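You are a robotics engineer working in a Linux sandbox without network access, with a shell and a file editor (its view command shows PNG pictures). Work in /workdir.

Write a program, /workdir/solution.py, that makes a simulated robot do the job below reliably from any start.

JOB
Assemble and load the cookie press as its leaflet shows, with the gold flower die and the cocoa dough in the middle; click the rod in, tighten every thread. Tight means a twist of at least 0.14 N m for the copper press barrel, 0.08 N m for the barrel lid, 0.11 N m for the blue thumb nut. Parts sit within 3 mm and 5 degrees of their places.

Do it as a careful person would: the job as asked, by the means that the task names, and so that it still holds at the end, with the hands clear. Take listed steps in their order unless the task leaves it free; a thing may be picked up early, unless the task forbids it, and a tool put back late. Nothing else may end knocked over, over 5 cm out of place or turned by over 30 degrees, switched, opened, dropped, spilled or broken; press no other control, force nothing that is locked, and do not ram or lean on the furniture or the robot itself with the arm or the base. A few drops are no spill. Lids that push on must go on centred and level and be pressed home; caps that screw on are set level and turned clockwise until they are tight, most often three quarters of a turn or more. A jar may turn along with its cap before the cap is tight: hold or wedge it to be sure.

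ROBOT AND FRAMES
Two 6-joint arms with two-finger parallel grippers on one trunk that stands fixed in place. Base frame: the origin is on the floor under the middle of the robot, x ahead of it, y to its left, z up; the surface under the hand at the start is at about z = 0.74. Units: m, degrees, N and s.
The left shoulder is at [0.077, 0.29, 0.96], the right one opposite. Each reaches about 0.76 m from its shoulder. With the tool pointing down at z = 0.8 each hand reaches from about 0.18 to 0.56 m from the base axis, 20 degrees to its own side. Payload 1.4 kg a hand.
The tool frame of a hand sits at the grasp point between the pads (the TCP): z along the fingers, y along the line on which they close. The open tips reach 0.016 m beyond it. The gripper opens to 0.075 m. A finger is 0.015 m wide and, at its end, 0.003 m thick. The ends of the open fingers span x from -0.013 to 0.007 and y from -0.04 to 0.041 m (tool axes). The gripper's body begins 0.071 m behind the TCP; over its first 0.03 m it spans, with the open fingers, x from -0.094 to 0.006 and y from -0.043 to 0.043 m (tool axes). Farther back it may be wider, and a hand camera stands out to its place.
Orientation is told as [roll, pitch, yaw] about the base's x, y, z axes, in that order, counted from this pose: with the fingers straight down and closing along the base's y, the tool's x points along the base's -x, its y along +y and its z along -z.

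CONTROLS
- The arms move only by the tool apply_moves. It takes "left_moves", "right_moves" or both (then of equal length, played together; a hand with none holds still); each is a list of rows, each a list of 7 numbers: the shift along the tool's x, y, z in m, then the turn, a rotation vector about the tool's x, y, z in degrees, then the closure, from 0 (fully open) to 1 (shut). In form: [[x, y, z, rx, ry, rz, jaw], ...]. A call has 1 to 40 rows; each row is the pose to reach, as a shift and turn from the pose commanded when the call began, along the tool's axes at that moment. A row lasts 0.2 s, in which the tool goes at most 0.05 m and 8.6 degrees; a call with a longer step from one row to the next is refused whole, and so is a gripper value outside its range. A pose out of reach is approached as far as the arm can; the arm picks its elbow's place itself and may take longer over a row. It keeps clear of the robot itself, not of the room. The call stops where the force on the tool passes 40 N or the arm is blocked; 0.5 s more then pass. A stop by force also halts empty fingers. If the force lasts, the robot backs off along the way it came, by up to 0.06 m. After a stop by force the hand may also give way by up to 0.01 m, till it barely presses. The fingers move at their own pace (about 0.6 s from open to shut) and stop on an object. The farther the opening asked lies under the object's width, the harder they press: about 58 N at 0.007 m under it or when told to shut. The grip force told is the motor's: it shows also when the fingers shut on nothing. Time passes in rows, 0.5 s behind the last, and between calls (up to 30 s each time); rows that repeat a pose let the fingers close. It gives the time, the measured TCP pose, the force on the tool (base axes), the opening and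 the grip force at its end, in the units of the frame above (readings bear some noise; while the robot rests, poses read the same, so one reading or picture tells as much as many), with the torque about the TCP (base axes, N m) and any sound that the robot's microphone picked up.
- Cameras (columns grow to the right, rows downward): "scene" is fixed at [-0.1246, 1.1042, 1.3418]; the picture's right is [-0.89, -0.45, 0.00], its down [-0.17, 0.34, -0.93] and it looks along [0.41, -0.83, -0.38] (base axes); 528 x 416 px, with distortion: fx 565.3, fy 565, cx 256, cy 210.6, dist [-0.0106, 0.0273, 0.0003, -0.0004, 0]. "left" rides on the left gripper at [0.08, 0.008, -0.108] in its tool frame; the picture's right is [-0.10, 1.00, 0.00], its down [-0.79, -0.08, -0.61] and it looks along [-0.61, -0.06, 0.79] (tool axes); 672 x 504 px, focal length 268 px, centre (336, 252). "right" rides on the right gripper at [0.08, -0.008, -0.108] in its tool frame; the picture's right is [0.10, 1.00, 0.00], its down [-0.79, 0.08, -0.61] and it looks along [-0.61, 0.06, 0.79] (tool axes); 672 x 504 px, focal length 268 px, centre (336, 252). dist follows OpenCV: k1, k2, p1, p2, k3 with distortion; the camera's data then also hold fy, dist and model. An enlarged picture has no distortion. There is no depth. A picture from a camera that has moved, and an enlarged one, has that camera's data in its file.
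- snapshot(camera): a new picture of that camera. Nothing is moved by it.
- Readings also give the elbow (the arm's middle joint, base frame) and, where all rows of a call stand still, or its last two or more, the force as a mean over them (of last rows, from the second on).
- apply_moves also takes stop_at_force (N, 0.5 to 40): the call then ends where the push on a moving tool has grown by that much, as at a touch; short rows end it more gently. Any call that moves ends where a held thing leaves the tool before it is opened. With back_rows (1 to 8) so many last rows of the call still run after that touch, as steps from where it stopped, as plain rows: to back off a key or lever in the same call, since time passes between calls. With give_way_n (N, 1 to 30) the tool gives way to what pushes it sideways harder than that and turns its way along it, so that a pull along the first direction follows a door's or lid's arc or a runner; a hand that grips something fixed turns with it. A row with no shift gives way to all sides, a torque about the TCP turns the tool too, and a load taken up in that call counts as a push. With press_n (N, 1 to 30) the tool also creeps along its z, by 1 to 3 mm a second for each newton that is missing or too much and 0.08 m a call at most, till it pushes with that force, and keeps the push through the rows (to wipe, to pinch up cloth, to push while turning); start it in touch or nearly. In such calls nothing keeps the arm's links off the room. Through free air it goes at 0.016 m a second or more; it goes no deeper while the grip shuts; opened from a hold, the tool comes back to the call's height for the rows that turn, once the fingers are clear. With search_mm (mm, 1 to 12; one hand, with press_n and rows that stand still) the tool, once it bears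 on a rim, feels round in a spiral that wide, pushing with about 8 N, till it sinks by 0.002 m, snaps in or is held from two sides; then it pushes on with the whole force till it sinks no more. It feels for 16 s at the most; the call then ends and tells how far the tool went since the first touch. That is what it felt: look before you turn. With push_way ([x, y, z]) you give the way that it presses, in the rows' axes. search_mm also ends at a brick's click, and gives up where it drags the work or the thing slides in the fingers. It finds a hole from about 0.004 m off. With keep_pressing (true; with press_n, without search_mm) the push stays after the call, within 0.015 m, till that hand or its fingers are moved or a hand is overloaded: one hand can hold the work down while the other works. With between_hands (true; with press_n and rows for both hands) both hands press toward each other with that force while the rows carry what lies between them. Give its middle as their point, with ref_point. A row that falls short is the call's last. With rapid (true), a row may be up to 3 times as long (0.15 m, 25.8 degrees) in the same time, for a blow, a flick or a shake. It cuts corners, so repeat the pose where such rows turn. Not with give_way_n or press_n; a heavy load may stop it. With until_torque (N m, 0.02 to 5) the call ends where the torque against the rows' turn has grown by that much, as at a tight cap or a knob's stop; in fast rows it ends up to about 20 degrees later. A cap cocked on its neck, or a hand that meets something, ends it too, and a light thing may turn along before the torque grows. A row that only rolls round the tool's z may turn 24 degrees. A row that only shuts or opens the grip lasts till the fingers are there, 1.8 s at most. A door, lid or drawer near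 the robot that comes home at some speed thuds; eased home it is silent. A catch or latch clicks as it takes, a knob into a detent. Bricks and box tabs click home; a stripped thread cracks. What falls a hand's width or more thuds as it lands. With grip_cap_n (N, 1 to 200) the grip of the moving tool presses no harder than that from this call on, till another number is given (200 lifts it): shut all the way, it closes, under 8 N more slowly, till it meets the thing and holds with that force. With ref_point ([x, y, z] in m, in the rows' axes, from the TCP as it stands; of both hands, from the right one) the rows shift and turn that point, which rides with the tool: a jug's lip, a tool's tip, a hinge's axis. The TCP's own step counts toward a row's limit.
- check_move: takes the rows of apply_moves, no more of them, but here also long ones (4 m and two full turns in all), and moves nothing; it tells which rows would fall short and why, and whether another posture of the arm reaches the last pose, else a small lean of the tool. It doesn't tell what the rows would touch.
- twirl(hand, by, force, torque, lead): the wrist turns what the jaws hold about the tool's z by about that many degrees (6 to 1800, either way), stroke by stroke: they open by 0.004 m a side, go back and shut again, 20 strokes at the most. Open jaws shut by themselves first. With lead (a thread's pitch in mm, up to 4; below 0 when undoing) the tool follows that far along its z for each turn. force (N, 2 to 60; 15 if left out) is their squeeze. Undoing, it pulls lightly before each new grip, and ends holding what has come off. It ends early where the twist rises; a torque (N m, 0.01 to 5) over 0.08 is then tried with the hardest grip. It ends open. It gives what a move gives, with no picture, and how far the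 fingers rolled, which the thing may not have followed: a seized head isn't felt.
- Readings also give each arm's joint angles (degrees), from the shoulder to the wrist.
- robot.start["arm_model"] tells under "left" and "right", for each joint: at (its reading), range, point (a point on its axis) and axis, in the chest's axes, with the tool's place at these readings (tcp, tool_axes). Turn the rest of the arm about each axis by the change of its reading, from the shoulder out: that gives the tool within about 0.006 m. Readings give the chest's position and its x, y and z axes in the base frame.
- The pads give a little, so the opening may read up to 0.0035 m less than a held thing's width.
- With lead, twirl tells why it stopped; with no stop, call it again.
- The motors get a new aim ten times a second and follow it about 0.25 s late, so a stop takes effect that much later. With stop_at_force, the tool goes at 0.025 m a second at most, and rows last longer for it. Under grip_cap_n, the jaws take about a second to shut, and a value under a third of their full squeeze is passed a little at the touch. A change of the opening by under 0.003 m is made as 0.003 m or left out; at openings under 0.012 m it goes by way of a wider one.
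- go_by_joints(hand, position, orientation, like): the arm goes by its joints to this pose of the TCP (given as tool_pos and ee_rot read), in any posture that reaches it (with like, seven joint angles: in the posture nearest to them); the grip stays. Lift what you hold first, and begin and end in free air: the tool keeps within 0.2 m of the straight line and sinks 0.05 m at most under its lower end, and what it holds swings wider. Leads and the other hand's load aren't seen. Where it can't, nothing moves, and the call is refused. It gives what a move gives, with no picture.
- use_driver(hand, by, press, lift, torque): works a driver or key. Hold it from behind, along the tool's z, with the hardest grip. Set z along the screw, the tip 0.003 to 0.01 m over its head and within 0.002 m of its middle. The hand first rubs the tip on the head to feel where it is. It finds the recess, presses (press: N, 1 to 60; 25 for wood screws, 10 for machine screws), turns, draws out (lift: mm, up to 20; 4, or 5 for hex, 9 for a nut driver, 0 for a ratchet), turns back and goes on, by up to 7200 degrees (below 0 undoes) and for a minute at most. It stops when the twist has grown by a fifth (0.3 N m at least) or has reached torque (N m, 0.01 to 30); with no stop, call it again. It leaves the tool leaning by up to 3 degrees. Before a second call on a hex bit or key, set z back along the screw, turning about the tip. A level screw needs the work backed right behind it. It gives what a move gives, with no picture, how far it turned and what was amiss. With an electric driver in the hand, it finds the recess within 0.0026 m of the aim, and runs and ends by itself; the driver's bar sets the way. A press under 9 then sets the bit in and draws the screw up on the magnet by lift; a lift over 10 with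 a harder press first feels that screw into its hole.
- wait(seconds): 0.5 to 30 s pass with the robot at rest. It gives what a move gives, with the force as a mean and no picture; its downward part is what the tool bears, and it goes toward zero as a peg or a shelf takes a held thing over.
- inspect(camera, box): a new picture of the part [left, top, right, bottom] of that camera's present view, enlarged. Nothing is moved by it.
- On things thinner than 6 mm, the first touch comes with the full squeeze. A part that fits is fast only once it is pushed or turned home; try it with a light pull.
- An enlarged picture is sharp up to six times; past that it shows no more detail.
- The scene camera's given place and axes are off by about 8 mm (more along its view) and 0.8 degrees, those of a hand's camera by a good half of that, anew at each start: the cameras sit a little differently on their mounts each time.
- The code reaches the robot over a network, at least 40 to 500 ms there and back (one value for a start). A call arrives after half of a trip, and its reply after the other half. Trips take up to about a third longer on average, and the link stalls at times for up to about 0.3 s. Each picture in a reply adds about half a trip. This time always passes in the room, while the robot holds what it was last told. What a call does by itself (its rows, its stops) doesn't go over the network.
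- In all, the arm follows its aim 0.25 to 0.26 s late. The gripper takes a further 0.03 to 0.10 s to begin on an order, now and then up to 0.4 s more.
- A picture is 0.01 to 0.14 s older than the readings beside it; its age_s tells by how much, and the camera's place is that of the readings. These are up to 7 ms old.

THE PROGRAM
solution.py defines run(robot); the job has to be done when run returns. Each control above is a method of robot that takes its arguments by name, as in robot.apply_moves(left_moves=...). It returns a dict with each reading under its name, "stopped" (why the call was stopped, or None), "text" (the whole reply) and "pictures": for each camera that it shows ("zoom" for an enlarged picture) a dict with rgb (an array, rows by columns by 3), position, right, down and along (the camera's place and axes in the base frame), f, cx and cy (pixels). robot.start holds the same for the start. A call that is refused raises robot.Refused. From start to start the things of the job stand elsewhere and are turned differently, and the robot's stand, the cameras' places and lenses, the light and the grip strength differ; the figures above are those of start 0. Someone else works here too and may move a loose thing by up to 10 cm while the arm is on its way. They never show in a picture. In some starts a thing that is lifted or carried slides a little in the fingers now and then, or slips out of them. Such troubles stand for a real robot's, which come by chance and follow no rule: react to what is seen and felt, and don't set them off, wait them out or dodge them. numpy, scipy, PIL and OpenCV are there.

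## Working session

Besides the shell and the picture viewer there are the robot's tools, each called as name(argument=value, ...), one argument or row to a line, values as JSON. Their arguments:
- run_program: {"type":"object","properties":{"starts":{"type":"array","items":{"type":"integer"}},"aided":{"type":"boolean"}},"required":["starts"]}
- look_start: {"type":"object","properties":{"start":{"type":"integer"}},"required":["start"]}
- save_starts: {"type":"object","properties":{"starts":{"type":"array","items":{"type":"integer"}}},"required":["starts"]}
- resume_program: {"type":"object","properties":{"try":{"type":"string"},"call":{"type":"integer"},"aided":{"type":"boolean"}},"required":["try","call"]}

Start 0 reads:
t: 0.0
left_tool_pos: [0.3047, 0.1321, 0.9692]
left_ee_rot: [-0.5, 0.1, -0.3]
left_ft_force: [-0.1, 0.6, -0.1]
left_torque: [0.01, 0.0, 0.0]
left_width: 0.0751
left_grasp_force: 0.1
left_joint angles: [29.9, 13.4, 0.0, 92.0, 74.4, 89.5, 29.7]
left_elbow: [0.13, 0.259, 1.217]
right_tool_pos: [0.321, -0.0904, 0.9692]
right_ee_rot: [0.5, -0.2, 0.1]
right_ft_force: [-0.4, -0.5, -0.1]
right_torque: [0.01, -0.01, -0.01]
right_width: 0.0751
right_grasp_force: 0.0
right_joint angles: [34.4, 21.4, 0.0, 81.6, 76.6, 89.7, 34.3]
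right_elbow: [0.156, -0.2339, 1.2059]
chest position: [-0.0, -0.0002, 0.9601]
chest axes: [[1.0, 0.0, 0.0], [0.0, 1.0, 0.0], [0.0, 0.0, 1.0]]
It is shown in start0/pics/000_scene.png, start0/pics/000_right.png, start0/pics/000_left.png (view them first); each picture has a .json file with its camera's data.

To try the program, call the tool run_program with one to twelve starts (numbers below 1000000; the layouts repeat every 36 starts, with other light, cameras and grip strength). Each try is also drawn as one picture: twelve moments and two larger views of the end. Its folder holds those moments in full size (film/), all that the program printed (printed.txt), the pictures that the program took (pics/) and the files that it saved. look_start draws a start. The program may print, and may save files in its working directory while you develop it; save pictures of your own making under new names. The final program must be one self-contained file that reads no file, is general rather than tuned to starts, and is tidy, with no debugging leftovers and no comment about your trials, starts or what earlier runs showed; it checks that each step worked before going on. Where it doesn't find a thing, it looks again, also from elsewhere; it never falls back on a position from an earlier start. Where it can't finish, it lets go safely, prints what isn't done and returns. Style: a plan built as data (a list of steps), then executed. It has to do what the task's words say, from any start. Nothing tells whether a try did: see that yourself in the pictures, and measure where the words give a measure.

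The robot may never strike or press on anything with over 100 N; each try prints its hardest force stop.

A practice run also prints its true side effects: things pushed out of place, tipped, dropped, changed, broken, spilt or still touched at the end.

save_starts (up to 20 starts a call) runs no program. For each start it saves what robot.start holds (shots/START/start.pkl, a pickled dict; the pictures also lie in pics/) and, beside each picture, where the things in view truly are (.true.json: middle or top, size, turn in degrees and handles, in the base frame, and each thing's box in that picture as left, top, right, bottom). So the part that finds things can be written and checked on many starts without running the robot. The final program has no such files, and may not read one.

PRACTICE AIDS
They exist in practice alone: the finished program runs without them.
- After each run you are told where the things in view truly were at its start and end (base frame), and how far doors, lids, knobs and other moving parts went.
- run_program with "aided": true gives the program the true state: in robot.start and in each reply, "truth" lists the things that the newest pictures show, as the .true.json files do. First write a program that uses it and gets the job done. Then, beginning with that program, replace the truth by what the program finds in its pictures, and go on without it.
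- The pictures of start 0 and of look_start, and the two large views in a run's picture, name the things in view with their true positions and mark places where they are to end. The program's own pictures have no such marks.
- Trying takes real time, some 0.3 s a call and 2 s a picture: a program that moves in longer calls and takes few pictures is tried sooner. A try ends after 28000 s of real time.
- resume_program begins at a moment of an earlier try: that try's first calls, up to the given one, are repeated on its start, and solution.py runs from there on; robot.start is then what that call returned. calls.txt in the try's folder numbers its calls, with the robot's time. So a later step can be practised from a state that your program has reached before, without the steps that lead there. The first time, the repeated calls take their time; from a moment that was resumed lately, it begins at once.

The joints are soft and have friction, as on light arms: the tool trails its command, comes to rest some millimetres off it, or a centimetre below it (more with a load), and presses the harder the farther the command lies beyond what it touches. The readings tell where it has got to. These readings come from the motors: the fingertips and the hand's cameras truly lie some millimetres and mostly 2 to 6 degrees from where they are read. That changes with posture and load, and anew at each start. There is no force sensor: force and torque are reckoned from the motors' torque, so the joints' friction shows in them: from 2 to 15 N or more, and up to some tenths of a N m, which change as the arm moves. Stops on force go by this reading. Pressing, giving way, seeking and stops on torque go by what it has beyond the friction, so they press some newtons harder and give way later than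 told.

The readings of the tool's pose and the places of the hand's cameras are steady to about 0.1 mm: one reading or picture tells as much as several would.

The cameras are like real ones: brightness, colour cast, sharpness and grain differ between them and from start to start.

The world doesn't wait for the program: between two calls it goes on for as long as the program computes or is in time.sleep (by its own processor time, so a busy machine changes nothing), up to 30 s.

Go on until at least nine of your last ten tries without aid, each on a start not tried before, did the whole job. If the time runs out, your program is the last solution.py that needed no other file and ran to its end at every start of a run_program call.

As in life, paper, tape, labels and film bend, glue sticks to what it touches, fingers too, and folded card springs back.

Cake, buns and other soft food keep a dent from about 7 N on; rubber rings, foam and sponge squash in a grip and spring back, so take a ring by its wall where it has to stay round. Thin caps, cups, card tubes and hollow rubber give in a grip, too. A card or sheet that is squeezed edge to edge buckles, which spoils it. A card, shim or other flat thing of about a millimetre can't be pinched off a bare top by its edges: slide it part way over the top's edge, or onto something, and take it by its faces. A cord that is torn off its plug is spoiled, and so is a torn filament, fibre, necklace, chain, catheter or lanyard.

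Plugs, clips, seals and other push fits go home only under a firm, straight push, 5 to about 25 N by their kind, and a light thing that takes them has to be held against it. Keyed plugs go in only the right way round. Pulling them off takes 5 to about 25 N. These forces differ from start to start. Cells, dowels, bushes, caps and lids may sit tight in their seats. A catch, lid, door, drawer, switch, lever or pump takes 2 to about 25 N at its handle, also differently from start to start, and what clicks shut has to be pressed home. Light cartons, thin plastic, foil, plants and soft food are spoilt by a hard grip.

```bash
cd /workdir; ls -laR . | head -50; cat start0/pics/*.json; nproc; python3 -V; pip list 2>/dev/null
```

```text
.:
total 16
drwxr-xr-x  4 agent agent 4096 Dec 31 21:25 .
drwxr-xr-x 22 root  root  4096 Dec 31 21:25 ..
drwxr-xr-x  2 agent agent 4096 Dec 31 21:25 pics
drwxr-xr-x  3 agent agent 4096 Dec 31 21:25 start0

./pics:
total 8
drwxr-xr-x 2 agent agent 4096 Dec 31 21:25 .
drwxr-xr-x 4 agent agent 4096 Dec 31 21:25 ..

./start0:
total 12
drwxr-xr-x 3 agent agent 4096 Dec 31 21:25 .
drwxr-xr-x 4 agent agent 4096 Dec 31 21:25 ..
drwxr-xr-x 2 agent agent 4096 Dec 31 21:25 pics

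./start0/pics:
total 1192
drwxr-xr-x 2 agent agent   4096 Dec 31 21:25 .
drwxr-xr-x 3 agent agent   4096 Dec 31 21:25 ..
-rw-r--r-- 1 agent agent    199 Jan  1  1970 000_left.json
-rw-r--r-- 1 agent agent 419053 Jan  1  1970 000_left.png
-rw-r--r-- 1 agent agent    198 Jan  1  1970 000_right.json
-rw-r--r-- 1 agent agent 412992 Jan  1  1970 000_right.png
-rw-r--r-- 1 agent agent    279 Jan  1  1970 000_scene.json
-rw-r--r-- 1 agent agent 360762 Jan  1  1970 000_scene.png
{"position": [0.2255, 0.1415, 1.0767], "right": [0.1029, 0.9946, -0.009], "down": [0.7862, -0.0759, 0.6134], "along": [0.6094, -0.0703, -0.7898], "f": 267.6, "cx": 336.0, "cy": 252.0, "age_s": 0.048}{"position": [0.2402, -0.0997, 1.0767], "right": [-0.0993, 0.9951, 0.0086], "down": [0.7839, 0.0728, 0.6166], "along": [0.6129, 0.068, -0.7873], "f": 267.6, "cx": 336.0, "cy": 252.0, "age_s": 0.055}{"position": [-0.1246, 1.1042, 1.3418], "right": [-0.8941, -0.4478, 0.0], "down": [-0.1701, 0.3395, -0.9251], "along": [0.4143, -0.8271, -0.3797], "f": 565.3, "cx": 256.0, "cy": 210.6, "fy": 565.0, "dist": [-0.0106, 0.0273, 0.0003, -0.0004, 0], "model": "radial", "age_s": 0.034}2
Python 3.13.15
```

View /workdir/start0/pics/000_scene.png

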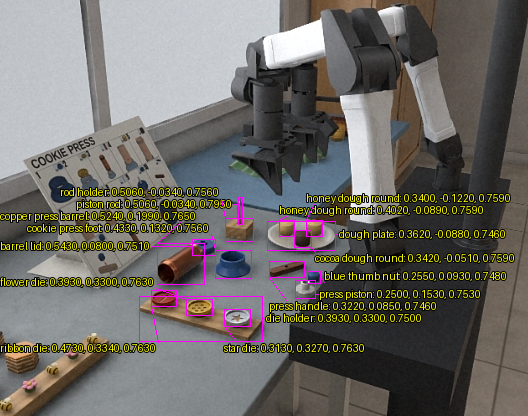

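View /workdir/start0/pics/000_right.png

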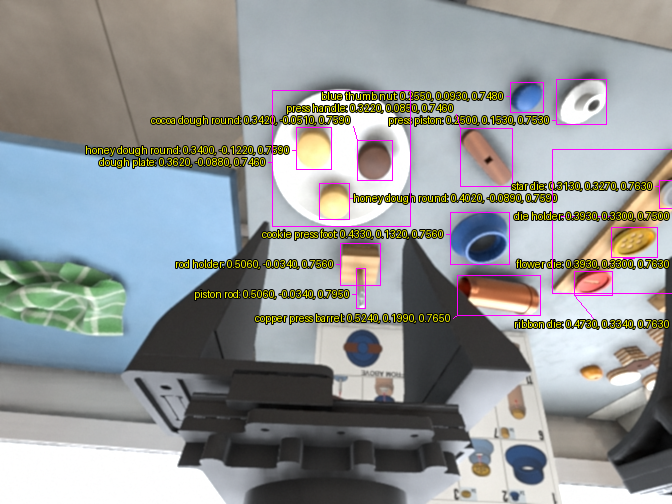

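View /workdir/start0/pics/000_left.png

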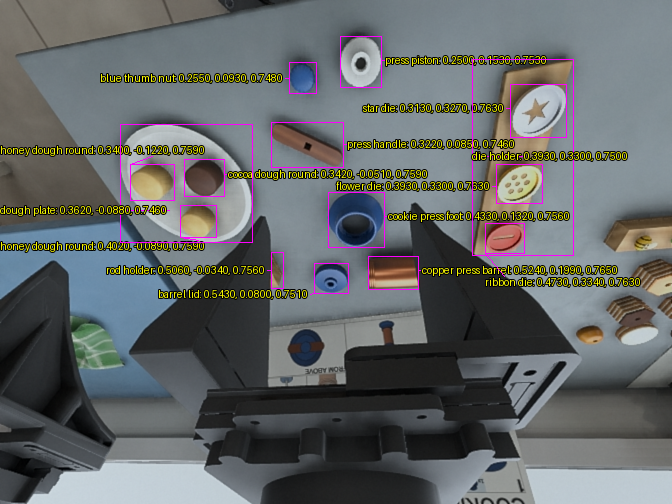

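save_starts(
  starts=[0,1,2,3,4,5,6,7,8,9,10,11,12,13,14,15,16,17,18,19],
)

```text
shots/0: start.pkl, pics/000_scene.true.json, pics/000_right.true.json, pics/000_left.true.json
shots/1: start.pkl, pics/000_scene.true.json, pics/000_right.true.json, pics/000_left.true.json
shots/2: start.pkl, pics/000_scene.true.json, pics/000_right.true.json, pics/000_left.true.json
shots/3: start.pkl, pics/000_scene.true.json, pics/000_right.true.json, pics/000_left.true.json
shots/4: start.pkl, pics/000_scene.true.json, pics/000_right.true.json, pics/000_left.true.json
shots/5: start.pkl, pics/000_scene.true.json, pics/000_right.true.json, pics/000_left.true.json
shots/6: start.pkl, pics/000_scene.true.json, pics/000_right.true.json, pics/000_left.true.json
shots/7: start.pkl, pics/000_scene.true.json, pics/000_right.true.json, pics/000_left.true.json
shots/8: start.pkl, pics/000_scene.true.json, pics/000_right.true.json, pics/000_left.true.json
shots/9: start.pkl, pics/000_scene.true.json, pics/000_right.true.json, pics/000_left.true.json
shots/10: start.pkl, pics/000_scene.true.json, pics/000_right.true.json, pics/000_left.true.json
shots/11: start.pkl, pics/000_scene.true.json, pics/000_right.true.json, pics/000_left.true.json
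shots/12: start.pkl, pics/000_scene.true.json, pics/000_right.true.json, pics/000_left.true.json
shots/13: start.pkl, pics/000_scene.true.json, pics/000_right.true.json, pics/000_left.true.json
shots/14: start.pkl, pics/000_scene.true.json, pics/000_right.true.json, pics/000_left.true.json
shots/15: start.pkl, pics/000_scene.true.json, pics/000_right.true.json, pics/000_left.true.json
shots/16: start.pkl, pics/000_scene.true.json, pics/000_right.true.json, pics/000_left.true.json
shots/17: start.pkl, pics/000_scene.true.json, pics/000_right.true.json, pics/000_left.true.json
shots/18: start.pkl, pics/000_scene.true.json, pics/000_right.true.json, pics/000_left.true.json
shots/19: start.pkl, pics/000_scene.true.json, pics/000_right.true.json, pics/000_left.true.json
```

```bash
cd /workdir; ls -R shots | head -30; cat shots/0/pics/*scene.true.json; python3 -c "
import pickle
d=pickle.load(open('shots/0/start.pkl','rb'))
for k,v in d.items():
    if k!='pictures': print(k,':',v)
import numpy,scipy,cv2,PIL
print(numpy.__version__,scipy.__version__,cv2.__version__,PIL.__version__)
"; free -g
```

```text
shots:
0
1
10
11
12
13
14
15
16
17
18
19
2
3
4
5
6
7
8
9

shots/0:
pics
start.pkl

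shots/0/pics:
000_left.json
000_left.png
000_left.true.json
{"time_s": 0.0, "things": [{"name": "cookie press foot", "centre": [0.433, 0.132, 0.756], "size": [0.08, 0.08, 0.033], "yaw": 97.0, "tilt": 0, "foot_top_z": [0.74, 0.773], "box": [215, 250, 251, 278]}, {"name": "flower die", "centre": [0.393, 0.33, 0.763], "size": [0.047, 0.047, 0.007], "yaw": -88.0, "tilt": 0, "foot_top_z": [0.76, 0.767], "box": [186, 299, 212, 315]}, {"name": "honey dough round", "centre": [0.402, -0.089, 0.759], "size": [0.039, 0.039, 0.03], "yaw": -92.0, "tilt": 0, "foot_top_z": [0.744, 0.773], "box": [279, 220, 294, 236]}, {"name": "cocoa dough round", "centre": [0.342, -0.051, 0.759], "size": [0.039, 0.039, 0.03], "yaw": -92.0, "tilt": 0, "foot_top_z": [0.744, 0.773], "box": [294, 230, 311, 247]}, {"name": "honey dough round", "centre": [0.34, -0.122, 0.759], "size": [0.039, 0.039, 0.03], "yaw": -92.0, "tilt": 0, "foot_top_z": [0.744, 0.773], "box": [306, 220, 322, 236]}, {"name": "press piston", "centre": [0.25, 0.153, 0.753], "size": [0.041, 0.041, 0.026], "yaw": 9.0, "tilt": 0, "foot_top_z": [0.74, 0.766], "box": [295, 280, 315, 298]}, {"name": "press handle", "centre": [0.322, 0.085, 0.746], "size": [0.088, 0.02, 0.012], "yaw": 58.0, "tilt": 0, "foot_top_z": [0.74, 0.752], "box": [269, 261, 304, 277]}, {"name": "copper press barrel", "centre": [0.524, 0.199, 0.765], "size": [0.053, 0.053, 0.112], "yaw": -90.0, "tilt": 88, "foot_top_z": [0.737, 0.793], "box": [157, 243, 204, 284]}, {"name": "piston rod", "centre": [0.506, -0.034, 0.795], "size": [0.01, 0.01, 0.094], "yaw": -83.0, "tilt": 0, "foot_top_z": [0.748, 0.842], "box": [238, 197, 242, 224]}, {"name": "barrel lid", "centre": [0.543, 0.08, 0.751], "size": [0.057, 0.057, 0.022], "yaw": -148.0, "tilt": 0, "foot_top_z": [0.74, 0.762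], "box": [192, 239, 215, 255]}, {"name": "blue thumb nut", "centre": [0.255, 0.093, 0.748], "size": [0.026, 0.026, 0.017], "yaw": -69.0, "tilt": 0, "foot_top_z": [0.74, 0.757], "box": [307, 271, 320, 283]}, {"name": "dough plate", "centre": [0.362, -0.088, 0.746], "size": [0.166, 0.166, 0.011], "yaw": -92.0, "tilt": 0, "foot_top_z": [0.74, 0.751], "box": [267, 221, 335, 250]}, {"name": "star die", "centre": [0.313, 0.327, 0.763], "size": [0.047, 0.047, 0.007], "yaw": -88.0, "tilt": 0, "foot_top_z": [0.76, 0.767], "box": [224, 309, 250, 326]}, {"name": "rod holder", "centre": [0.506, -0.034, 0.756], "size": [0.056, 0.056, 0.032], "yaw": -83.0, "tilt": 0, "foot_top_z": [0.74, 0.772], "box": [225, 218, 253, 241]}, {"name": "die holder", "centre": [0.393, 0.33, 0.75], "size": [0.06, 0.236, 0.02], "yaw": -88.0, "tilt": 0, "foot_top_z": [0.74, 0.76], "box": [139, 296, 262, 341]}, {"name": "ribbon die", "centre": [0.473, 0.334, 0.763], "size": [0.047, 0.047, 0.007], "yaw": -88.0, "tilt": 0, "foot_top_z": [0.76, 0.767], "box": [151, 290, 176, 306]}]}stopped : None
text : t: 0.0
left_tool_pos: [0.3047, 0.1321, 0.9692]
left_ee_rot: [-0.5, 0.1, -0.3]
left_ft_force: [-0.1, 0.6, -0.1]
left_torque: [0.01, 0.0, 0.0]
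left_width: 0.0751
left_grasp_force: 0.1
left_joint angles: [29.9, 13.4, 0.0, 92.0, 74.4, 89.5, 29.7]
left_elbow: [0.13, 0.259, 1.217]
right_tool_pos: [0.321, -0.0904, 0.9692]
right_ee_rot: [0.5, -0.2, 0.1]
right_ft_force: [-0.4, -0.5, -0.1]
right_torque: [0.01, -0.01, -0.01]
right_width: 0.0751
right_grasp_force: 0.0
right_joint angles: [34.4, 21.4, 0.0, 81.6, 76.6, 89.7, 34.3]
right_elbow: [0.156, -0.2339, 1.2059]
chest position: [-0.0, -0.0002, 0.9601]
chest axes: [[1.0, 0.0, 0.0], [0.0, 1.0, 0.0], [0.0, 0.0, 1.0]]
t : 0.0
left_tool_pos : [0.3047, 0.1321, 0.9692]
left_ee_rot : [-0.5, 0.1, -0.3]
left_ft_force : [-0.1, 0.6, -0.1]
left_torque : [0.01, 0.0, 0.0]
left_width : 0.0751
left_grasp_force : 0.1
left_joint angles : [29.9, 13.4, 0.0, 92.0, 74.4, 89.5, 29.7]
left_elbow : [0.13, 0.259, 1.217]
right_tool_pos : [0.321, -0.0904, 0.9692]
right_ee_rot : [0.5, -0.2, 0.1]
right_ft_force : [-0.4, -0.5, -0.1]
right_torque : [0.01, -0.01, -0.01]
right_width : 0.0751
right_grasp_force : 0.0
right_joint angles : [34.4, 21.4, 0.0, 81.6, 76.6, 89.7, 34.3]
right_elbow : [0.156, -0.2339, 1.2059]
chest position : [-0.0, -0.0002, 0.9601]
chest axes : [[1.0, 0.0, 0.0], [0.0, 1.0, 0.0], [0.0, 0.0, 1.0]]
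arm_model : {'left': {'at': [29.94, 13.41, 0.0, 92.02, 74.39, 89.53, 29.66], 'range': [[-148.0, 173.0], [-88.0, 118.0], [0.0, 0.0], [2.0, 175.0], [-88.0, 88.0], [2.0, 178.0], [-118.0, 118.0]], 'point': [[0.06, 0.3, -0.0409], [0.0773, 0.29, 0.0], [0.0773, 0.29, 0.0], [0.1304, 0.2594, 0.2568], [0.3489, 0.1336, 0.2494], [0.3833, 0.1138, 0.1756], [0.349, 0.1332, 0.1401]], 'axis': [[0.0, 0.0, -1.0], [0.4991, 0.8665, 0.0], [0.0, 0.0, 0.0], [0.4991, 0.8665, 0.0], [0.4991, 0.8665, 0.0], [0.8665, -0.4991, 0.0031], [0.0014, 0.0086, 1.0]], 'slides': [False, False, False, False, False, False, False], 'tcp': [0.3048, 0.1323, 0.0092], 'tool_axes': [[-1.0, 0.0049, 0.0014], [0.0049, 1.0, -0.0086], [-0.0014, -0.0086, -1.0]]}, 'right': {'at': [34.38, 21.35, 0.0, 81.55, 76.63, 89.65, 34.25], 'range': [[-148.0, 173.0], [-88.0, 118.0], [0.0, 0.0], [2.0, 175.0], [-88.0, 88.0], [2.0, 178.0], [-118.0, 118.0]], 'point': [[0.06, -0.3, -0.0409], [0.0765, -0.2887, 0.0], [0.0765, -0.2887, 0.0], [0.1558, -0.2344, 0.2459], [0.364, -0.092, 0.2497], [0.3971, -0.0693, 0.176], [0.3646, -0.0913, 0.1404]], 'axis': [[0.0, 0.0, 1.0], [-0.5647, 0.8253, 0.0], [0.0, 0.0, 0.0], [-0.5647, 0.8253, 0.0], [-0.5647, 0.8253, 0.0], [-0.8252, -0.5647, -0.0081], [0.0033, 0.0096, -0.9999]], 'slides': [False, False, False, False, False, False, False], 'tcp': [0.321, -0.0902, 0.0092], 'tool_axes': [[-1.0, -0.0023, -0.0033], [-0.0024, 1.0, 0.0096], [0.0033, 0.0096, -0.9999]]}}
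2.3.5 1.16.1 4.12.0 12.3.0
               total        used        free      shared  buff/cache   available
Mem:               3           0           3           0           0           3
Swap:              0           0           0
```

save_starts(
  starts=[20,21,22,23,24,25,26,27,28,29,30,31,32,33,34,35],
)

```text
shots/20: start.pkl, pics/000_scene.true.json, pics/000_right.true.json, pics/000_left.true.json
shots/21: start.pkl, pics/000_scene.true.json, pics/000_right.true.json, pics/000_left.true.json
shots/22: start.pkl, pics/000_scene.true.json, pics/000_right.true.json, pics/000_left.true.json
shots/23: start.pkl, pics/000_scene.true.json, pics/000_right.true.json, pics/000_left.true.json
shots/24: start.pkl, pics/000_scene.true.json, pics/000_right.true.json, pics/000_left.true.json
shots/25: start.pkl, pics/000_scene.true.json, pics/000_right.true.json, pics/000_left.true.json
shots/26: start.pkl, pics/000_scene.true.json, pics/000_right.true.json, pics/000_left.true.json
shots/27: start.pkl, pics/000_scene.true.json, pics/000_right.true.json, pics/000_left.true.json
shots/28: start.pkl, pics/000_scene.true.json, pics/000_right.true.json, pics/000_left.true.json
shots/29: start.pkl, pics/000_scene.true.json, pics/000_right.true.json, pics/000_left.true.json
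shots/30: start.pkl, pics/000_scene.true.json, pics/000_right.true.json, pics/000_left.true.json
shots/31: start.pkl, pics/000_scene.true.json, pics/000_right.true.json, pics/000_left.true.json
shots/32: start.pkl, pics/000_scene.true.json, pics/000_right.true.json, pics/000_left.true.json
shots/33: start.pkl, pics/000_scene.true.json, pics/000_right.true.json, pics/000_left.true.json
shots/34: start.pkl, pics/000_scene.true.json, pics/000_right.true.json, pics/000_left.true.json
shots/35: start.pkl, pics/000_scene.true.json, pics/000_right.true.json, pics/000_left.true.json
```

```bash
cd /workdir; cat > solution.py <<'E'
import numpy as np
def run(robot):
    r=robot.inspect(camera='scene', box=[15,115,185,285])
    print(r['text'])
    robot.inspect(camera='scene', box=[20,130,105,215])
    robot.inspect(camera='scene', box=[90,120,175,205])
    robot.inspect(camera='scene', box=[55,180,140,265])
    robot.inspect(camera='scene', box=[100,170,185,255])
    robot.inspect(camera='scene', box=[150,190,260,290])
    robot.inspect(camera='scene', box=[250,210,340,305])
    robot.inspect(camera='scene', box=[140,280,260,345])
    robot.inspect(camera='right', box=[300,320,560,504])
    robot.inspect(camera='left', box=[270,20,400,170])
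    robot.inspect(camera='left', box=[290,180,430,300])
    robot.inspect(camera='left', box=[460,60,580,260])
E
```

```text
(no output)
```

run_program(
  starts=[0],
  aided=true,
)

```text
start 0: the program ran to its end; ended at 3 s after 12 calls; force stops 0; side effects: none; picture: runs/003_start0/film.png
truly, at the start (base frame, m): cookie press foot middle [0.433, 0.132, 0.756], turned 97.0 degrees; flower die middle [0.393, 0.33, 0.763], turned -88.0 degrees; honey dough round middle [0.402, -0.089, 0.759], turned -92.0 degrees; cocoa dough round middle [0.342, -0.051, 0.759], turned -92.0 degrees; honey dough round middle [0.34, -0.122, 0.759], turned -92.0 degrees; press piston middle [0.25, 0.153, 0.753], turned 9.0 degrees; press handle middle [0.322, 0.085, 0.746], turned 58.0 degrees; copper press barrel middle [0.524, 0.199, 0.765], turned -90.0 degrees; piston rod middle [0.506, -0.034, 0.795], turned -83.0 degrees; barrel lid middle [0.543, 0.08, 0.751], turned -148.0 degrees; blue thumb nut middle [0.255, 0.093, 0.748], turned -69.0 degrees; dough plate middle [0.362, -0.088, 0.746], turned -92.0 degrees; star die middle [0.313, 0.327, 0.763], turned -88.0 degrees; rod holder middle [0.506, -0.034, 0.756], turned -83.0 degrees; die holder middle [0.393, 0.33, 0.75], turned -88.0 degrees; ribbon die middle [0.473, 0.334, 0.763], turned -88.0 degrees
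truly, at the end (base frame, m): cookie press foot middle [0.433, 0.132, 0.756], turned 97.0 degrees; flower die middle [0.393, 0.33, 0.763], turned -88.0 degrees; honey dough round middle [0.402, -0.089, 0.759], turned -92.0 degrees; cocoa dough round middle [0.342, -0.051, 0.759], turned -92.0 degrees; honey dough round middle [0.34, -0.122, 0.759], turned -92.0 degrees; press piston middle [0.25, 0.153, 0.753], turned 9.0 degrees; press handle middle [0.322, 0.085, 0.746], turned 58.0 degrees; copper press barrel middle [0.524, 0.199, 0.765], turned -90.0 degrees; piston rod middle [0.506, -0.034, 0.795], turned -83.0 degrees; barrel lid middle [0.543, 0.08, 0.751], turned -148.0 degrees; blue thumb nut middle [0.255, 0.093, 0.748], turned -69.0 degrees; dough plate middle [0.362, -0.088, 0.746], turned -92.0 degrees; star die middle [0.313, 0.327, 0.763], turned -88.0 degrees; rod holder middle [0.506, -0.034, 0.756], turned -83.0 degrees; die holder middle [0.393, 0.33, 0.75], turned -88.0 degrees; ribbon die middle [0.473, 0.334, 0.763], turned -88.0 degrees
2.46 times; it has an f, cx and cy of its own
```

```bash
cd /workdir; ls -R runs/003_start0; cat runs/003_start0/calls.txt; cat runs/003_start0/printed.txt; python3 -c "
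from PIL import Image
import glob
for f in sorted(glob.glob('runs/003_start0/pics/*.png')): print(f,Image.open(f).size)"
```

```text
runs/003_start0:
calls.txt
film
film.png
pics
printed.txt
solution.py

runs/003_start0/film:
00_0s.png
01_0s.png
02_0s.png
03_0s.png
04_0s.png
05_0s.png
06_3s.png
07_3s.png
08_3s.png
09_3s.png
10_3s.png
11_3s.png

runs/003_start0/pics:
000_left.json
000_left.png
000_right.json
000_right.png
000_scene.json
000_scene.png
001_zoom.json
001_zoom.png
002_zoom.json
002_zoom.png
003_zoom.json
003_zoom.png
004_zoom.json
004_zoom.png
005_zoom.json
005_zoom.png
006_zoom.json
006_zoom.png
007_zoom.json
007_zoom.png
008_zoom.json
008_zoom.png
009_zoom.json
009_zoom.png
010_zoom.json
010_zoom.png
011_zoom.json
011_zoom.png
012_zoom.json
012_zoom.png
1 0.1 s inspect
2 0.3 s inspect
3 0.6 s inspect
4 0.8 s inspect
5 1.0 s inspect
6 1.2 s inspect
7 1.4 s inspect
8 1.7 s inspect
9 1.9 s inspect
10 2.1 s inspect
11 2.3 s inspect
12 2.6 s inspect
2.46 times; it has an f, cx and cy of its own
runs/003_start0/pics/000_left.png (672, 504)
runs/003_start0/pics/000_right.png (672, 504)
runs/003_start0/pics/000_scene.png (528, 416)
runs/003_start0/pics/001_zoom.png (528, 419)
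runs/003_start0/pics/002_zoom.png (528, 419)
runs/003_start0/pics/003_zoom.png (528, 419)
runs/003_start0/pics/004_zoom.png (528, 419)
runs/003_start0/pics/005_zoom.png (528, 419)
runs/003_start0/pics/006_zoom.png (528, 419)
runs/003_start0/pics/007_zoom.png (528, 419)
runs/003_start0/pics/008_zoom.png (528, 419)
runs/003_start0/pics/009_zoom.png (672, 504)
runs/003_start0/pics/010_zoom.png (672, 504)
runs/003_start0/pics/011_zoom.png (672, 504)
runs/003_start0/pics/012_zoom.png (672, 504)
```

```bash
cd /workdir; cat > mont.py <<'E'
import sys
from PIL import Image
def mont(files,out,cols=2,scale=1.0):
    ims=[Image.open(f).convert('RGB') for f in files]
    if scale!=1: ims=[i.resize((int(i.width*scale),int(i.height*scale)),Image.LANCZOS) for i in ims]
    w=max(i.width for i in ims);h=max(i.height for i in ims)
    rows=(len(ims)+cols-1)//cols
    M=Image.new('RGB',(w*cols,h*rows))
    for k,i in enumerate(ims): M.paste(i,((k%cols)*w,(k//cols)*h))
    M.save(out)
if __name__=='__main__':
    mont(sys.argv[4:],sys.argv[1],int(sys.argv[2]),float(sys.argv[3]))
E
mkdir -p v; R=runs/003_start0/pics; python3 mont.py v/a.png 2 1.3 $R/001_zoom.png $R/002_zoom.png $R/003_zoom.png $R/004_zoom.png;  python3 mont.py v/b.png 2 1.2 $R/005_zoom.png $R/006_zoom.png $R/007_zoom.png $R/008_zoom.png; python3 mont.py v/c.png 2 1 $R/009_zoom.png $R/010_zoom.png $R/011_zoom.png $R/012_zoom.png
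```

```text
(no output)
```

View /workdir/v/a.png

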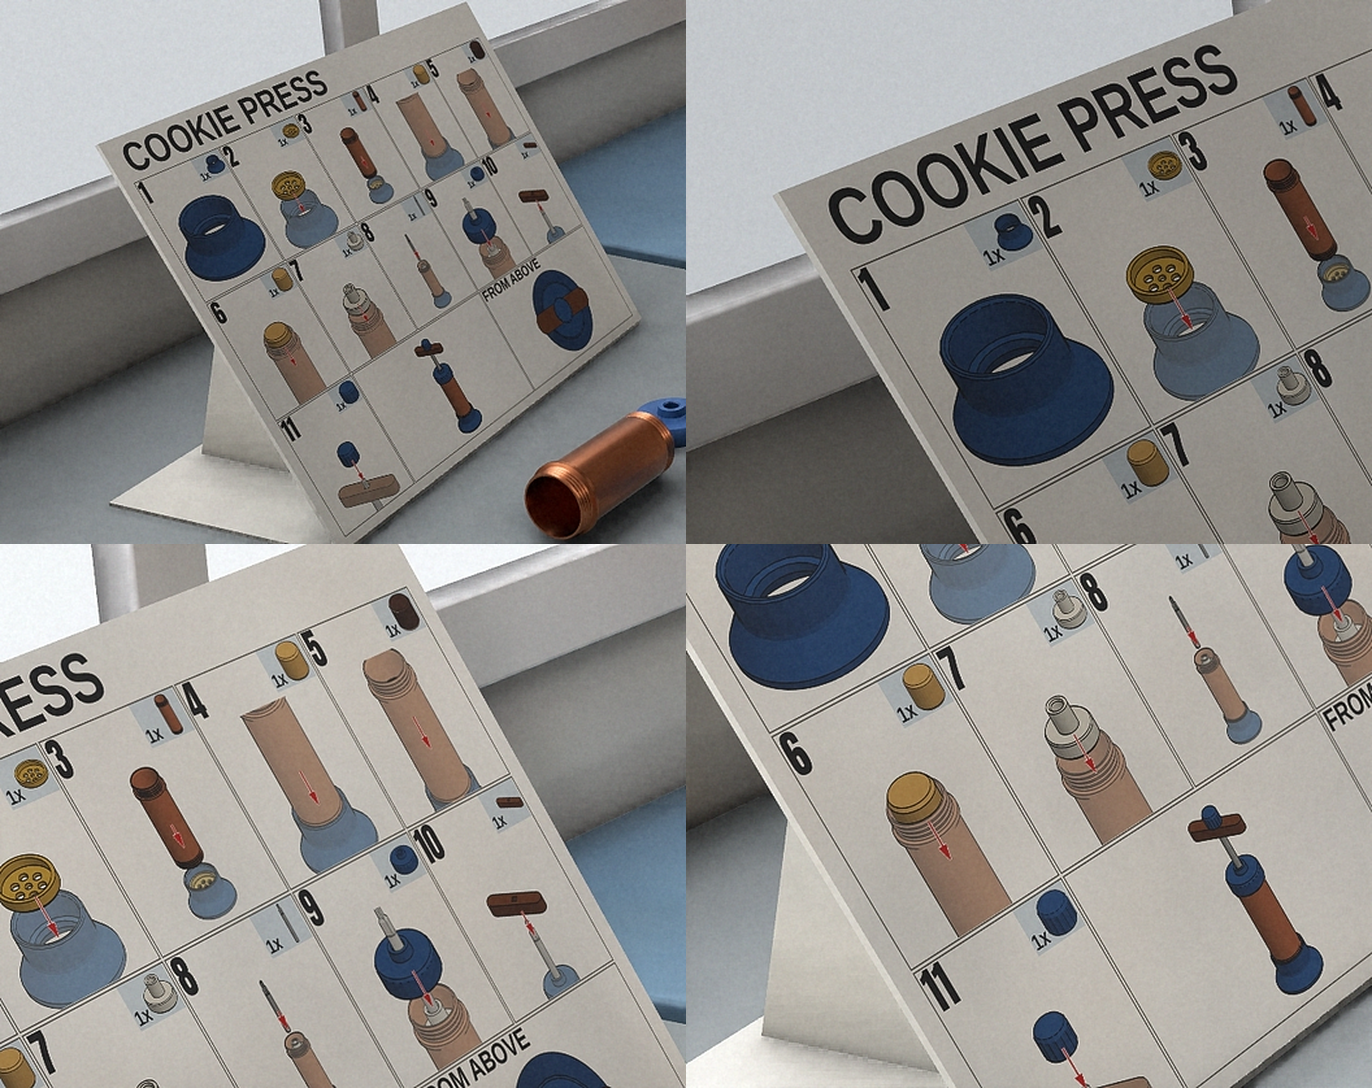

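View /workdir/v/b.png

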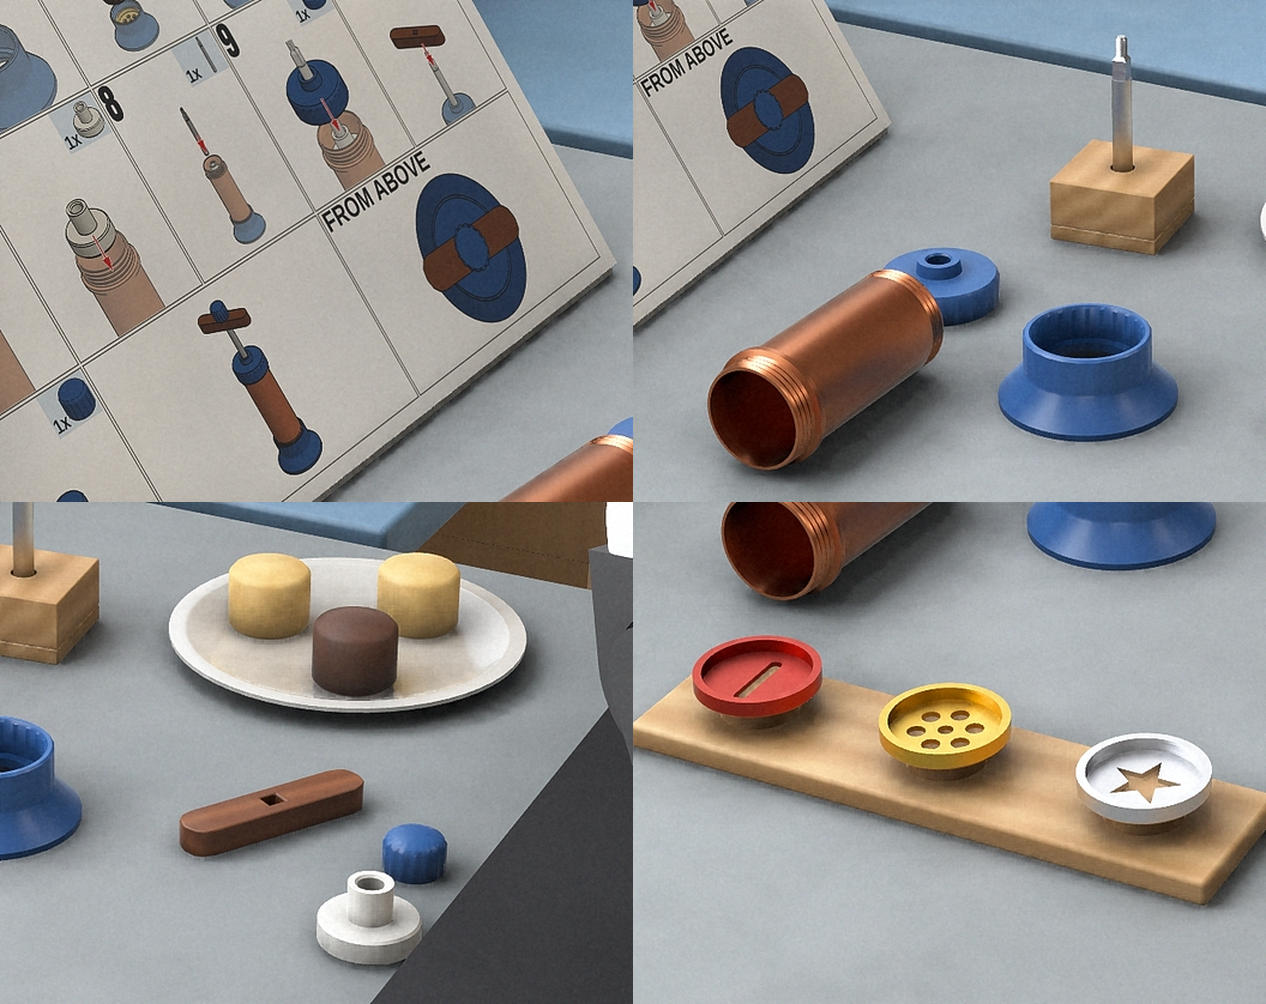

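View /workdir/v/c.png

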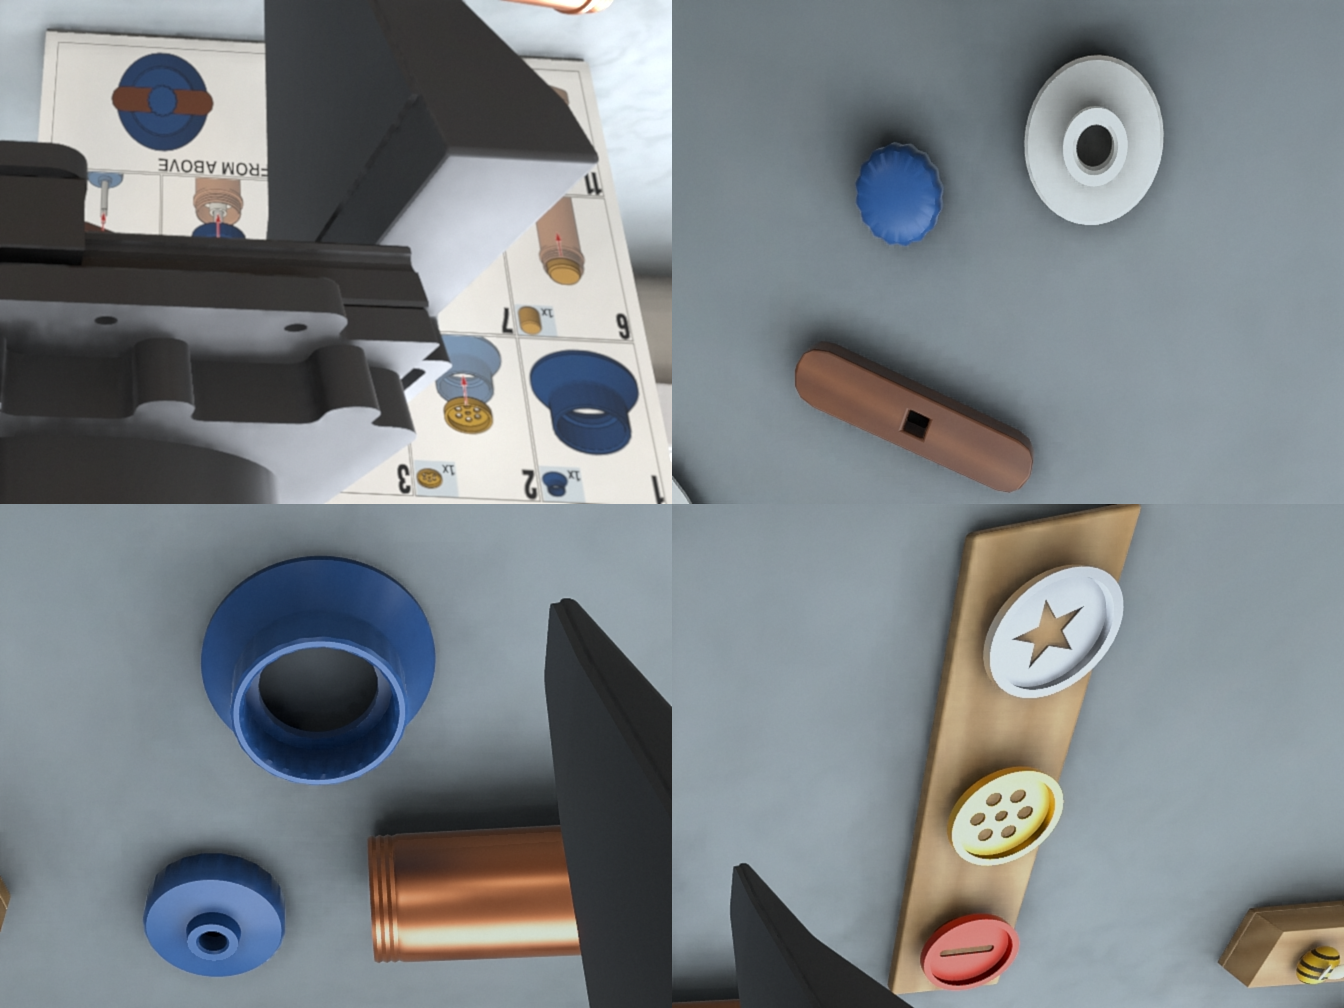

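```bash
cd /workdir; cat > lay.py <<'E'
import json,pickle,glob,numpy as np
for s in range(36):
    T={}
    for c in ['scene','left','right']:
        for t in json.load(open(f'shots/{s}/pics/000_{c}.true.json'))['things']:
            T[(t['name'],tuple(t['centre']))]=t
    d=pickle.load(open(f'shots/{s}/start.pkl','rb'))
    sh={'cookie press foot':'foot','flower die':'die','cocoa dough round':'coc','press piston':'pis','press handle':'han','copper press barrel':'bar','piston rod':'rod','barrel lid':'lid','blue thumb nut':'nut','dough plate':'pla'}
    o=f'{s:2d} '
    for n,a in sh.items():
        for (m,c),t in T.items():
            if m==n:
                o+=f"{a} {c[0]*100:.0f},{c[1]*100:.0f}"
                if a in('han','bar','rod'): o+=f"/{t['yaw']:.0f}"
                if a in('foot','bar'): o+=f" z{t['foot_top_z'][0]:.3f} t{t['tilt']}"
                o+='|'
    print(o, len(T))
    if s<4: print({k[0]:t['size'] for k,t in T.items()})
E
python3 lay.py; python3 mont.py v/a.png 4 0.66 $(for s in 1 2 3 4 5 6 7 8 9 10 11 12 13 14 15 16; do echo shots/$s/pics/000_scene.png; done);  python3 mont.py v/b.png 3 0.7 $(for s in 1 2 3 4 5 6 7 8 9 ; do echo shots/$s/pics/000_left.png; done)
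```

```text
 0 foot 43,13 z0.740 t0|die 39,33|coc 34,-5|pis 25,15|han 32,8/58|bar 52,20/-90 z0.737 t88|rod 51,-3/-83|lid 54,8|nut 26,9|pla 36,-9| 16
{'cookie press foot': [0.08, 0.08, 0.033], 'flower die': [0.047, 0.047, 0.007], 'honey dough round': [0.039, 0.039, 0.03], 'cocoa dough round': [0.039, 0.039, 0.03], 'press piston': [0.041, 0.041, 0.026], 'press handle': [0.088, 0.02, 0.012], 'copper press barrel': [0.053, 0.053, 0.112], 'piston rod': [0.01, 0.01, 0.094], 'barrel lid': [0.057, 0.057, 0.022], 'blue thumb nut': [0.026, 0.026, 0.017], 'dough plate': [0.166, 0.166, 0.011], 'star die': [0.047, 0.047, 0.007], 'rod holder': [0.056, 0.056, 0.032], 'die holder': [0.06, 0.236, 0.02], 'ribbon die': [0.047, 0.047, 0.007]}
 1 foot 67,7 z0.740 t0|die 44,26|coc 43,-10|pis 50,13|han 47,3/-175|bar 65,23/-56 z0.737 t88|rod 60,-5/-67|lid 46,35|nut 43,10|pla 44,-14| 16
{'cookie press foot': [0.08, 0.08, 0.033], 'flower die': [0.047, 0.047, 0.007], 'honey dough round': [0.039, 0.039, 0.03], 'cocoa dough round': [0.039, 0.039, 0.03], 'press piston': [0.041, 0.041, 0.026], 'press handle': [0.088, 0.02, 0.012], 'copper press barrel': [0.053, 0.053, 0.112], 'piston rod': [0.01, 0.01, 0.094], 'barrel lid': [0.057, 0.057, 0.022], 'blue thumb nut': [0.026, 0.026, 0.017], 'dough plate': [0.166, 0.166, 0.011], 'star die': [0.047, 0.047, 0.007], 'die holder': [0.06, 0.236, 0.02], 'rod holder': [0.056, 0.056, 0.032], 'sugar bee': [0.023, 0.014, 0.034]}
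 2 foot 44,7 z0.740 t0|die 48,31|coc 40,-7|pis 69,27|han 70,-9/159|bar 49,42/141 z0.737 t88|rod 62,4/-93|lid 58,23|nut 35,3|pla 43,-11| 16
{'cookie press foot': [0.08, 0.08, 0.033], 'flower die': [0.047, 0.047, 0.007], 'honey dough round': [0.039, 0.039, 0.03], 'cocoa dough round': [0.039, 0.039, 0.03], 'press piston': [0.041, 0.041, 0.026], 'press handle': [0.088, 0.02, 0.012], 'copper press barrel': [0.053, 0.053, 0.112], 'piston rod': [0.01, 0.01, 0.094], 'barrel lid': [0.057, 0.057, 0.022], 'blue thumb nut': [0.026, 0.026, 0.017], 'dough plate': [0.166, 0.166, 0.011], 'star die': [0.047, 0.047, 0.007], 'die holder': [0.06, 0.236, 0.02], 'sugar bee': [0.023, 0.014, 0.034], 'ribbon die': [0.047, 0.047, 0.007]}
 3 foot 47,14 z0.740 t0|die 48,32|coc 44,-5|pis 42,42|han 68,2/65|bar 60,19/-47 z0.737 t88|rod 59,-4/-88|lid 37,24|nut 48,4|pla 46,-9| 16
{'cookie press foot': [0.08, 0.08, 0.033], 'flower die': [0.047, 0.047, 0.007], 'honey dough round': [0.039, 0.039, 0.03], 'cocoa dough round': [0.039, 0.039, 0.03], 'press piston': [0.041, 0.041, 0.026], 'press handle': [0.088, 0.02, 0.012], 'copper press barrel': [0.053, 0.053, 0.112], 'piston rod': [0.01, 0.01, 0.094], 'barrel lid': [0.057, 0.057, 0.022], 'blue thumb nut': [0.026, 0.026, 0.017], 'star die': [0.047, 0.047, 0.007], 'dough plate': [0.166, 0.166, 0.011], 'die holder': [0.06, 0.236, 0.02], 'sugar bee': [0.023, 0.014, 0.034], 'ribbon die': [0.047, 0.047, 0.007]}
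 4 foot 40,7 z0.740 t0|die 40,37|coc 31,-6|pis 52,9|han 60,-11/-19|bar 53,21/46 z0.737 t88|rod 56,-2/-83|lid 31,20|nut 42,18|pla 33,-10| 16
 5 foot 57,-14 z0.740 t0|die 42,18|coc 31,-15|pis 39,4|han 59,-2/-66|bar 44,32/8 z0.737 t88|rod 46,-4/-87|lid 23,2|nut 21,-20|pla 34,-18| 16
 6 foot 44,5 z0.740 t0|die 45,28|coc 39,-8|pis 47,38|han 64,-17/-93|bar 61,5/-64 z0.737 t88|rod 57,-5/-88|lid 55,18|nut 41,20|pla 41,-12| 16
 7 foot 46,2 z0.740 t0|die 44,27|coc 34,-11|pis 55,38|han 56,-20/-33|bar 45,19/21 z0.737 t88|rod 57,-7/-72|lid 33,1|nut 34,10|pla 36,-14| 16
 8 foot 47,13 z0.740 t0|die 46,27|coc 40,-0|pis 35,17|han 58,11/-42|bar 66,34/-100 z0.737 t88|rod 57,2/-85|lid 38,38|nut 57,-15|pla 42,-4| 16
 9 foot 37,17 z0.740 t0|die 46,36|coc 35,-5|pis 63,11|han 56,-13/37|bar 58,21/150 z0.737 t88|rod 59,-3/-69|lid 54,8|nut 30,26|pla 38,-8| 16
10 foot 57,16 z0.740 t0|die 49,31|coc 37,-0|pis 32,17|han 54,-10/147|bar 29,33/-100 z0.737 t88|rod 56,-1/-95|lid 41,15|nut 27,3|pla 39,-4| 16
11 foot 30,15 z0.740 t0|die 49,29|coc 36,-6|pis 40,21|han 57,-20/160|bar 59,0/-46 z0.737 t88|rod 53,-11/-80|lid 57,13|nut 44,6|pla 38,-10| 16
12 foot 45,10 z0.740 t0|die 47,33|coc 38,-5|pis 48,21|han 35,6/-128|bar 66,31/62 z0.737 t88|rod 56,3/-78|lid 52,42|nut 63,9|pla 40,-8| 16
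13 foot 42,4 z0.740 t0|die 38,26|coc 28,-7|pis 49,9|han 55,-13/-114|bar 57,9/-48 z0.732 t89|rod 54,-2/-111|lid 34,13|nut 30,2|pla 31,-10| 16
14 foot 29,3 z0.740 t0|die 41,23|coc 30,-16|pis 24,19|han 50,-18/154|bar 40,2/82 z0.737 t88|rod 54,-8/-63|lid 50,11|nut 33,-5|pla 32,-20| 16
15 foot 52,0 z0.740 t0|die 33,26|coc 30,-12|pis 29,9|han 52,-19/15|bar 42,38/7 z0.737 t88|rod 49,-11/-71|lid 46,12|nut 30,2|pla 31,-15| 16
16 foot 46,16 z0.740 t0|die 41,45|coc 37,4|pis 51,29|han 59,25/81|bar 59,41/81 z0.737 t88|rod 60,11/-105|lid 36,28|nut 26,10|pla 40,-0| 16
17 foot 55,10 z0.740 t0|die 49,31|coc 34,-1|pis 39,21|han 71,-13/-27|bar 51,20/173 z0.737 t88|rod 53,-3/-83|lid 29,23|nut 42,10|pla 37,-4| 16
18 foot 55,3 z0.740 t0|die 58,24|coc 44,-10|pis 56,13|han 66,12/78|bar 53,36/45 z0.737 t88|rod 64,-8/-107|lid 44,4|nut 40,19|pla 46,-14| 15
19 foot 43,1 z0.740 t0|die 48,32|coc 39,-12|pis 47,16|han 57,-16/-132|bar 57,17/1 z0.737 t88|rod 56,-6/-95|lid 34,15|nut 52,4|pla 41,-16| 16
20 foot 44,10 z0.740 t0|die 38,32|coc 32,-3|pis 47,43|han 56,-12/167|bar 53,23/-39 z0.737 t88|rod 50,-5/-95|lid 29,12|nut 21,3|pla 34,-7| 16
21 foot 55,7 z0.740 t0|die 43,31|coc 43,-10|pis 33,0|han 60,-8/91|bar 44,19/6 z0.733 t89|rod 66,3/-52|lid 36,10|nut 38,21|pla 45,-14| 16
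22 foot 41,19 z0.740 t0|die 42,34|coc 29,-6|pis 26,25|han 54,-10/-1|bar 54,18/103 z0.737 t88|rod 40,6/-77|lid 26,16|nut 29,6|pla 32,-10| 16
23 foot 34,26 z0.740 t0|die 48,46|coc 34,3|pis 50,19|han 63,-1/79|bar 49,30/-115 z0.737 t88|rod 50,5/-87|lid 62,10|nut 40,15|pla 36,-0| 16
24 foot 51,26 z0.740 t0|die 52,36|coc 40,7|pis 61,20|han 62,4/0|bar 44,50/132 z0.737 t88|rod 55,10/-95|lid 31,23|nut 28,5|pla 42,3| 16
25 foot 48,7 z0.740 t0|die 52,36|coc 39,-6|pis 35,10|han 59,-9/63|bar 59,23/62 z0.737 t88|rod 59,3/-90|lid 37,22|nut 47,19|pla 41,-10| 16
26 foot 42,12 z0.740 t0|die 48,41|coc 43,-1|pis 53,20|han 63,-8/-138|bar 63,16/155 z0.737 t88|rod 62,5/-55|lid 64,27|nut 45,21| 16
27 foot 41,14 z0.740 t0|die 34,36|coc 30,-2|pis 38,24|han 56,0/64|bar 53,12/-46 z0.737 t88|rod 47,-1/-76|lid 26,8|nut 31,15|pla 32,-6| 16
28 foot 55,8 z0.740 t0|die 38,33|coc 31,-7|pis 31,40|han 39,18/30|bar 55,22/-6 z0.737 t88|rod 46,-8/-104|lid 43,7|nut 28,13|pla 33,-10| 16
29 foot 43,13 z0.740 t0|die 36,34|coc 29,-3|pis 23,24|han 55,16/56|bar 57,26/16 z0.737 t88|rod 49,-6/-119|lid 33,21|nut 50,-13|pla 31,-7| 16
30 foot 30,13 z0.740 t0|die 44,36|coc 29,-4|pis 41,10|han 47,-10/-173|bar 55,25/58 z0.737 t88|rod 49,5/-76|lid 27,24|nut 39,18|pla 31,-8| 16
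31 foot 50,26 z0.740 t0|die 47,43|coc 41,4|pis 65,38|han 62,-0/15|bar 64,28/16 z0.737 t88|rod 64,11/-111|lid 33,29|nut 42,14|pla 43,1| 16
32 foot 48,19 z0.740 t0|die 40,40|coc 40,1|pis 30,11|han 59,13/25|bar 54,30/-6 z0.737 t88|rod 56,3/-73|lid 37,13|nut 34,26|pla 41,-2| 16
33 foot 35,9 z0.740 t0|die 45,29|coc 32,-4|pis 40,41|han 54,-12/-63|bar 49,13/76 z0.737 t88|rod 48,1/-88|lid 27,20|nut 28,33|pla 34,-8| 16
34 foot 53,11 z0.740 t0|die 51,37|coc 46,-4|pis 37,23|han 56,-20/-177|bar 68,14/27 z0.737 t88|rod 67,-2/-61|lid 65,26|nut 50,28|pla 48,-8| 16
35 foot 54,5 z0.740 t0|die 36,30|coc 28,-5|pis 56,29|han 43,-9/90|bar 55,20/-172 z0.737 t88|rod 41,8/-88|lid 29,17|nut 30,10|pla 31,-8| 16
```

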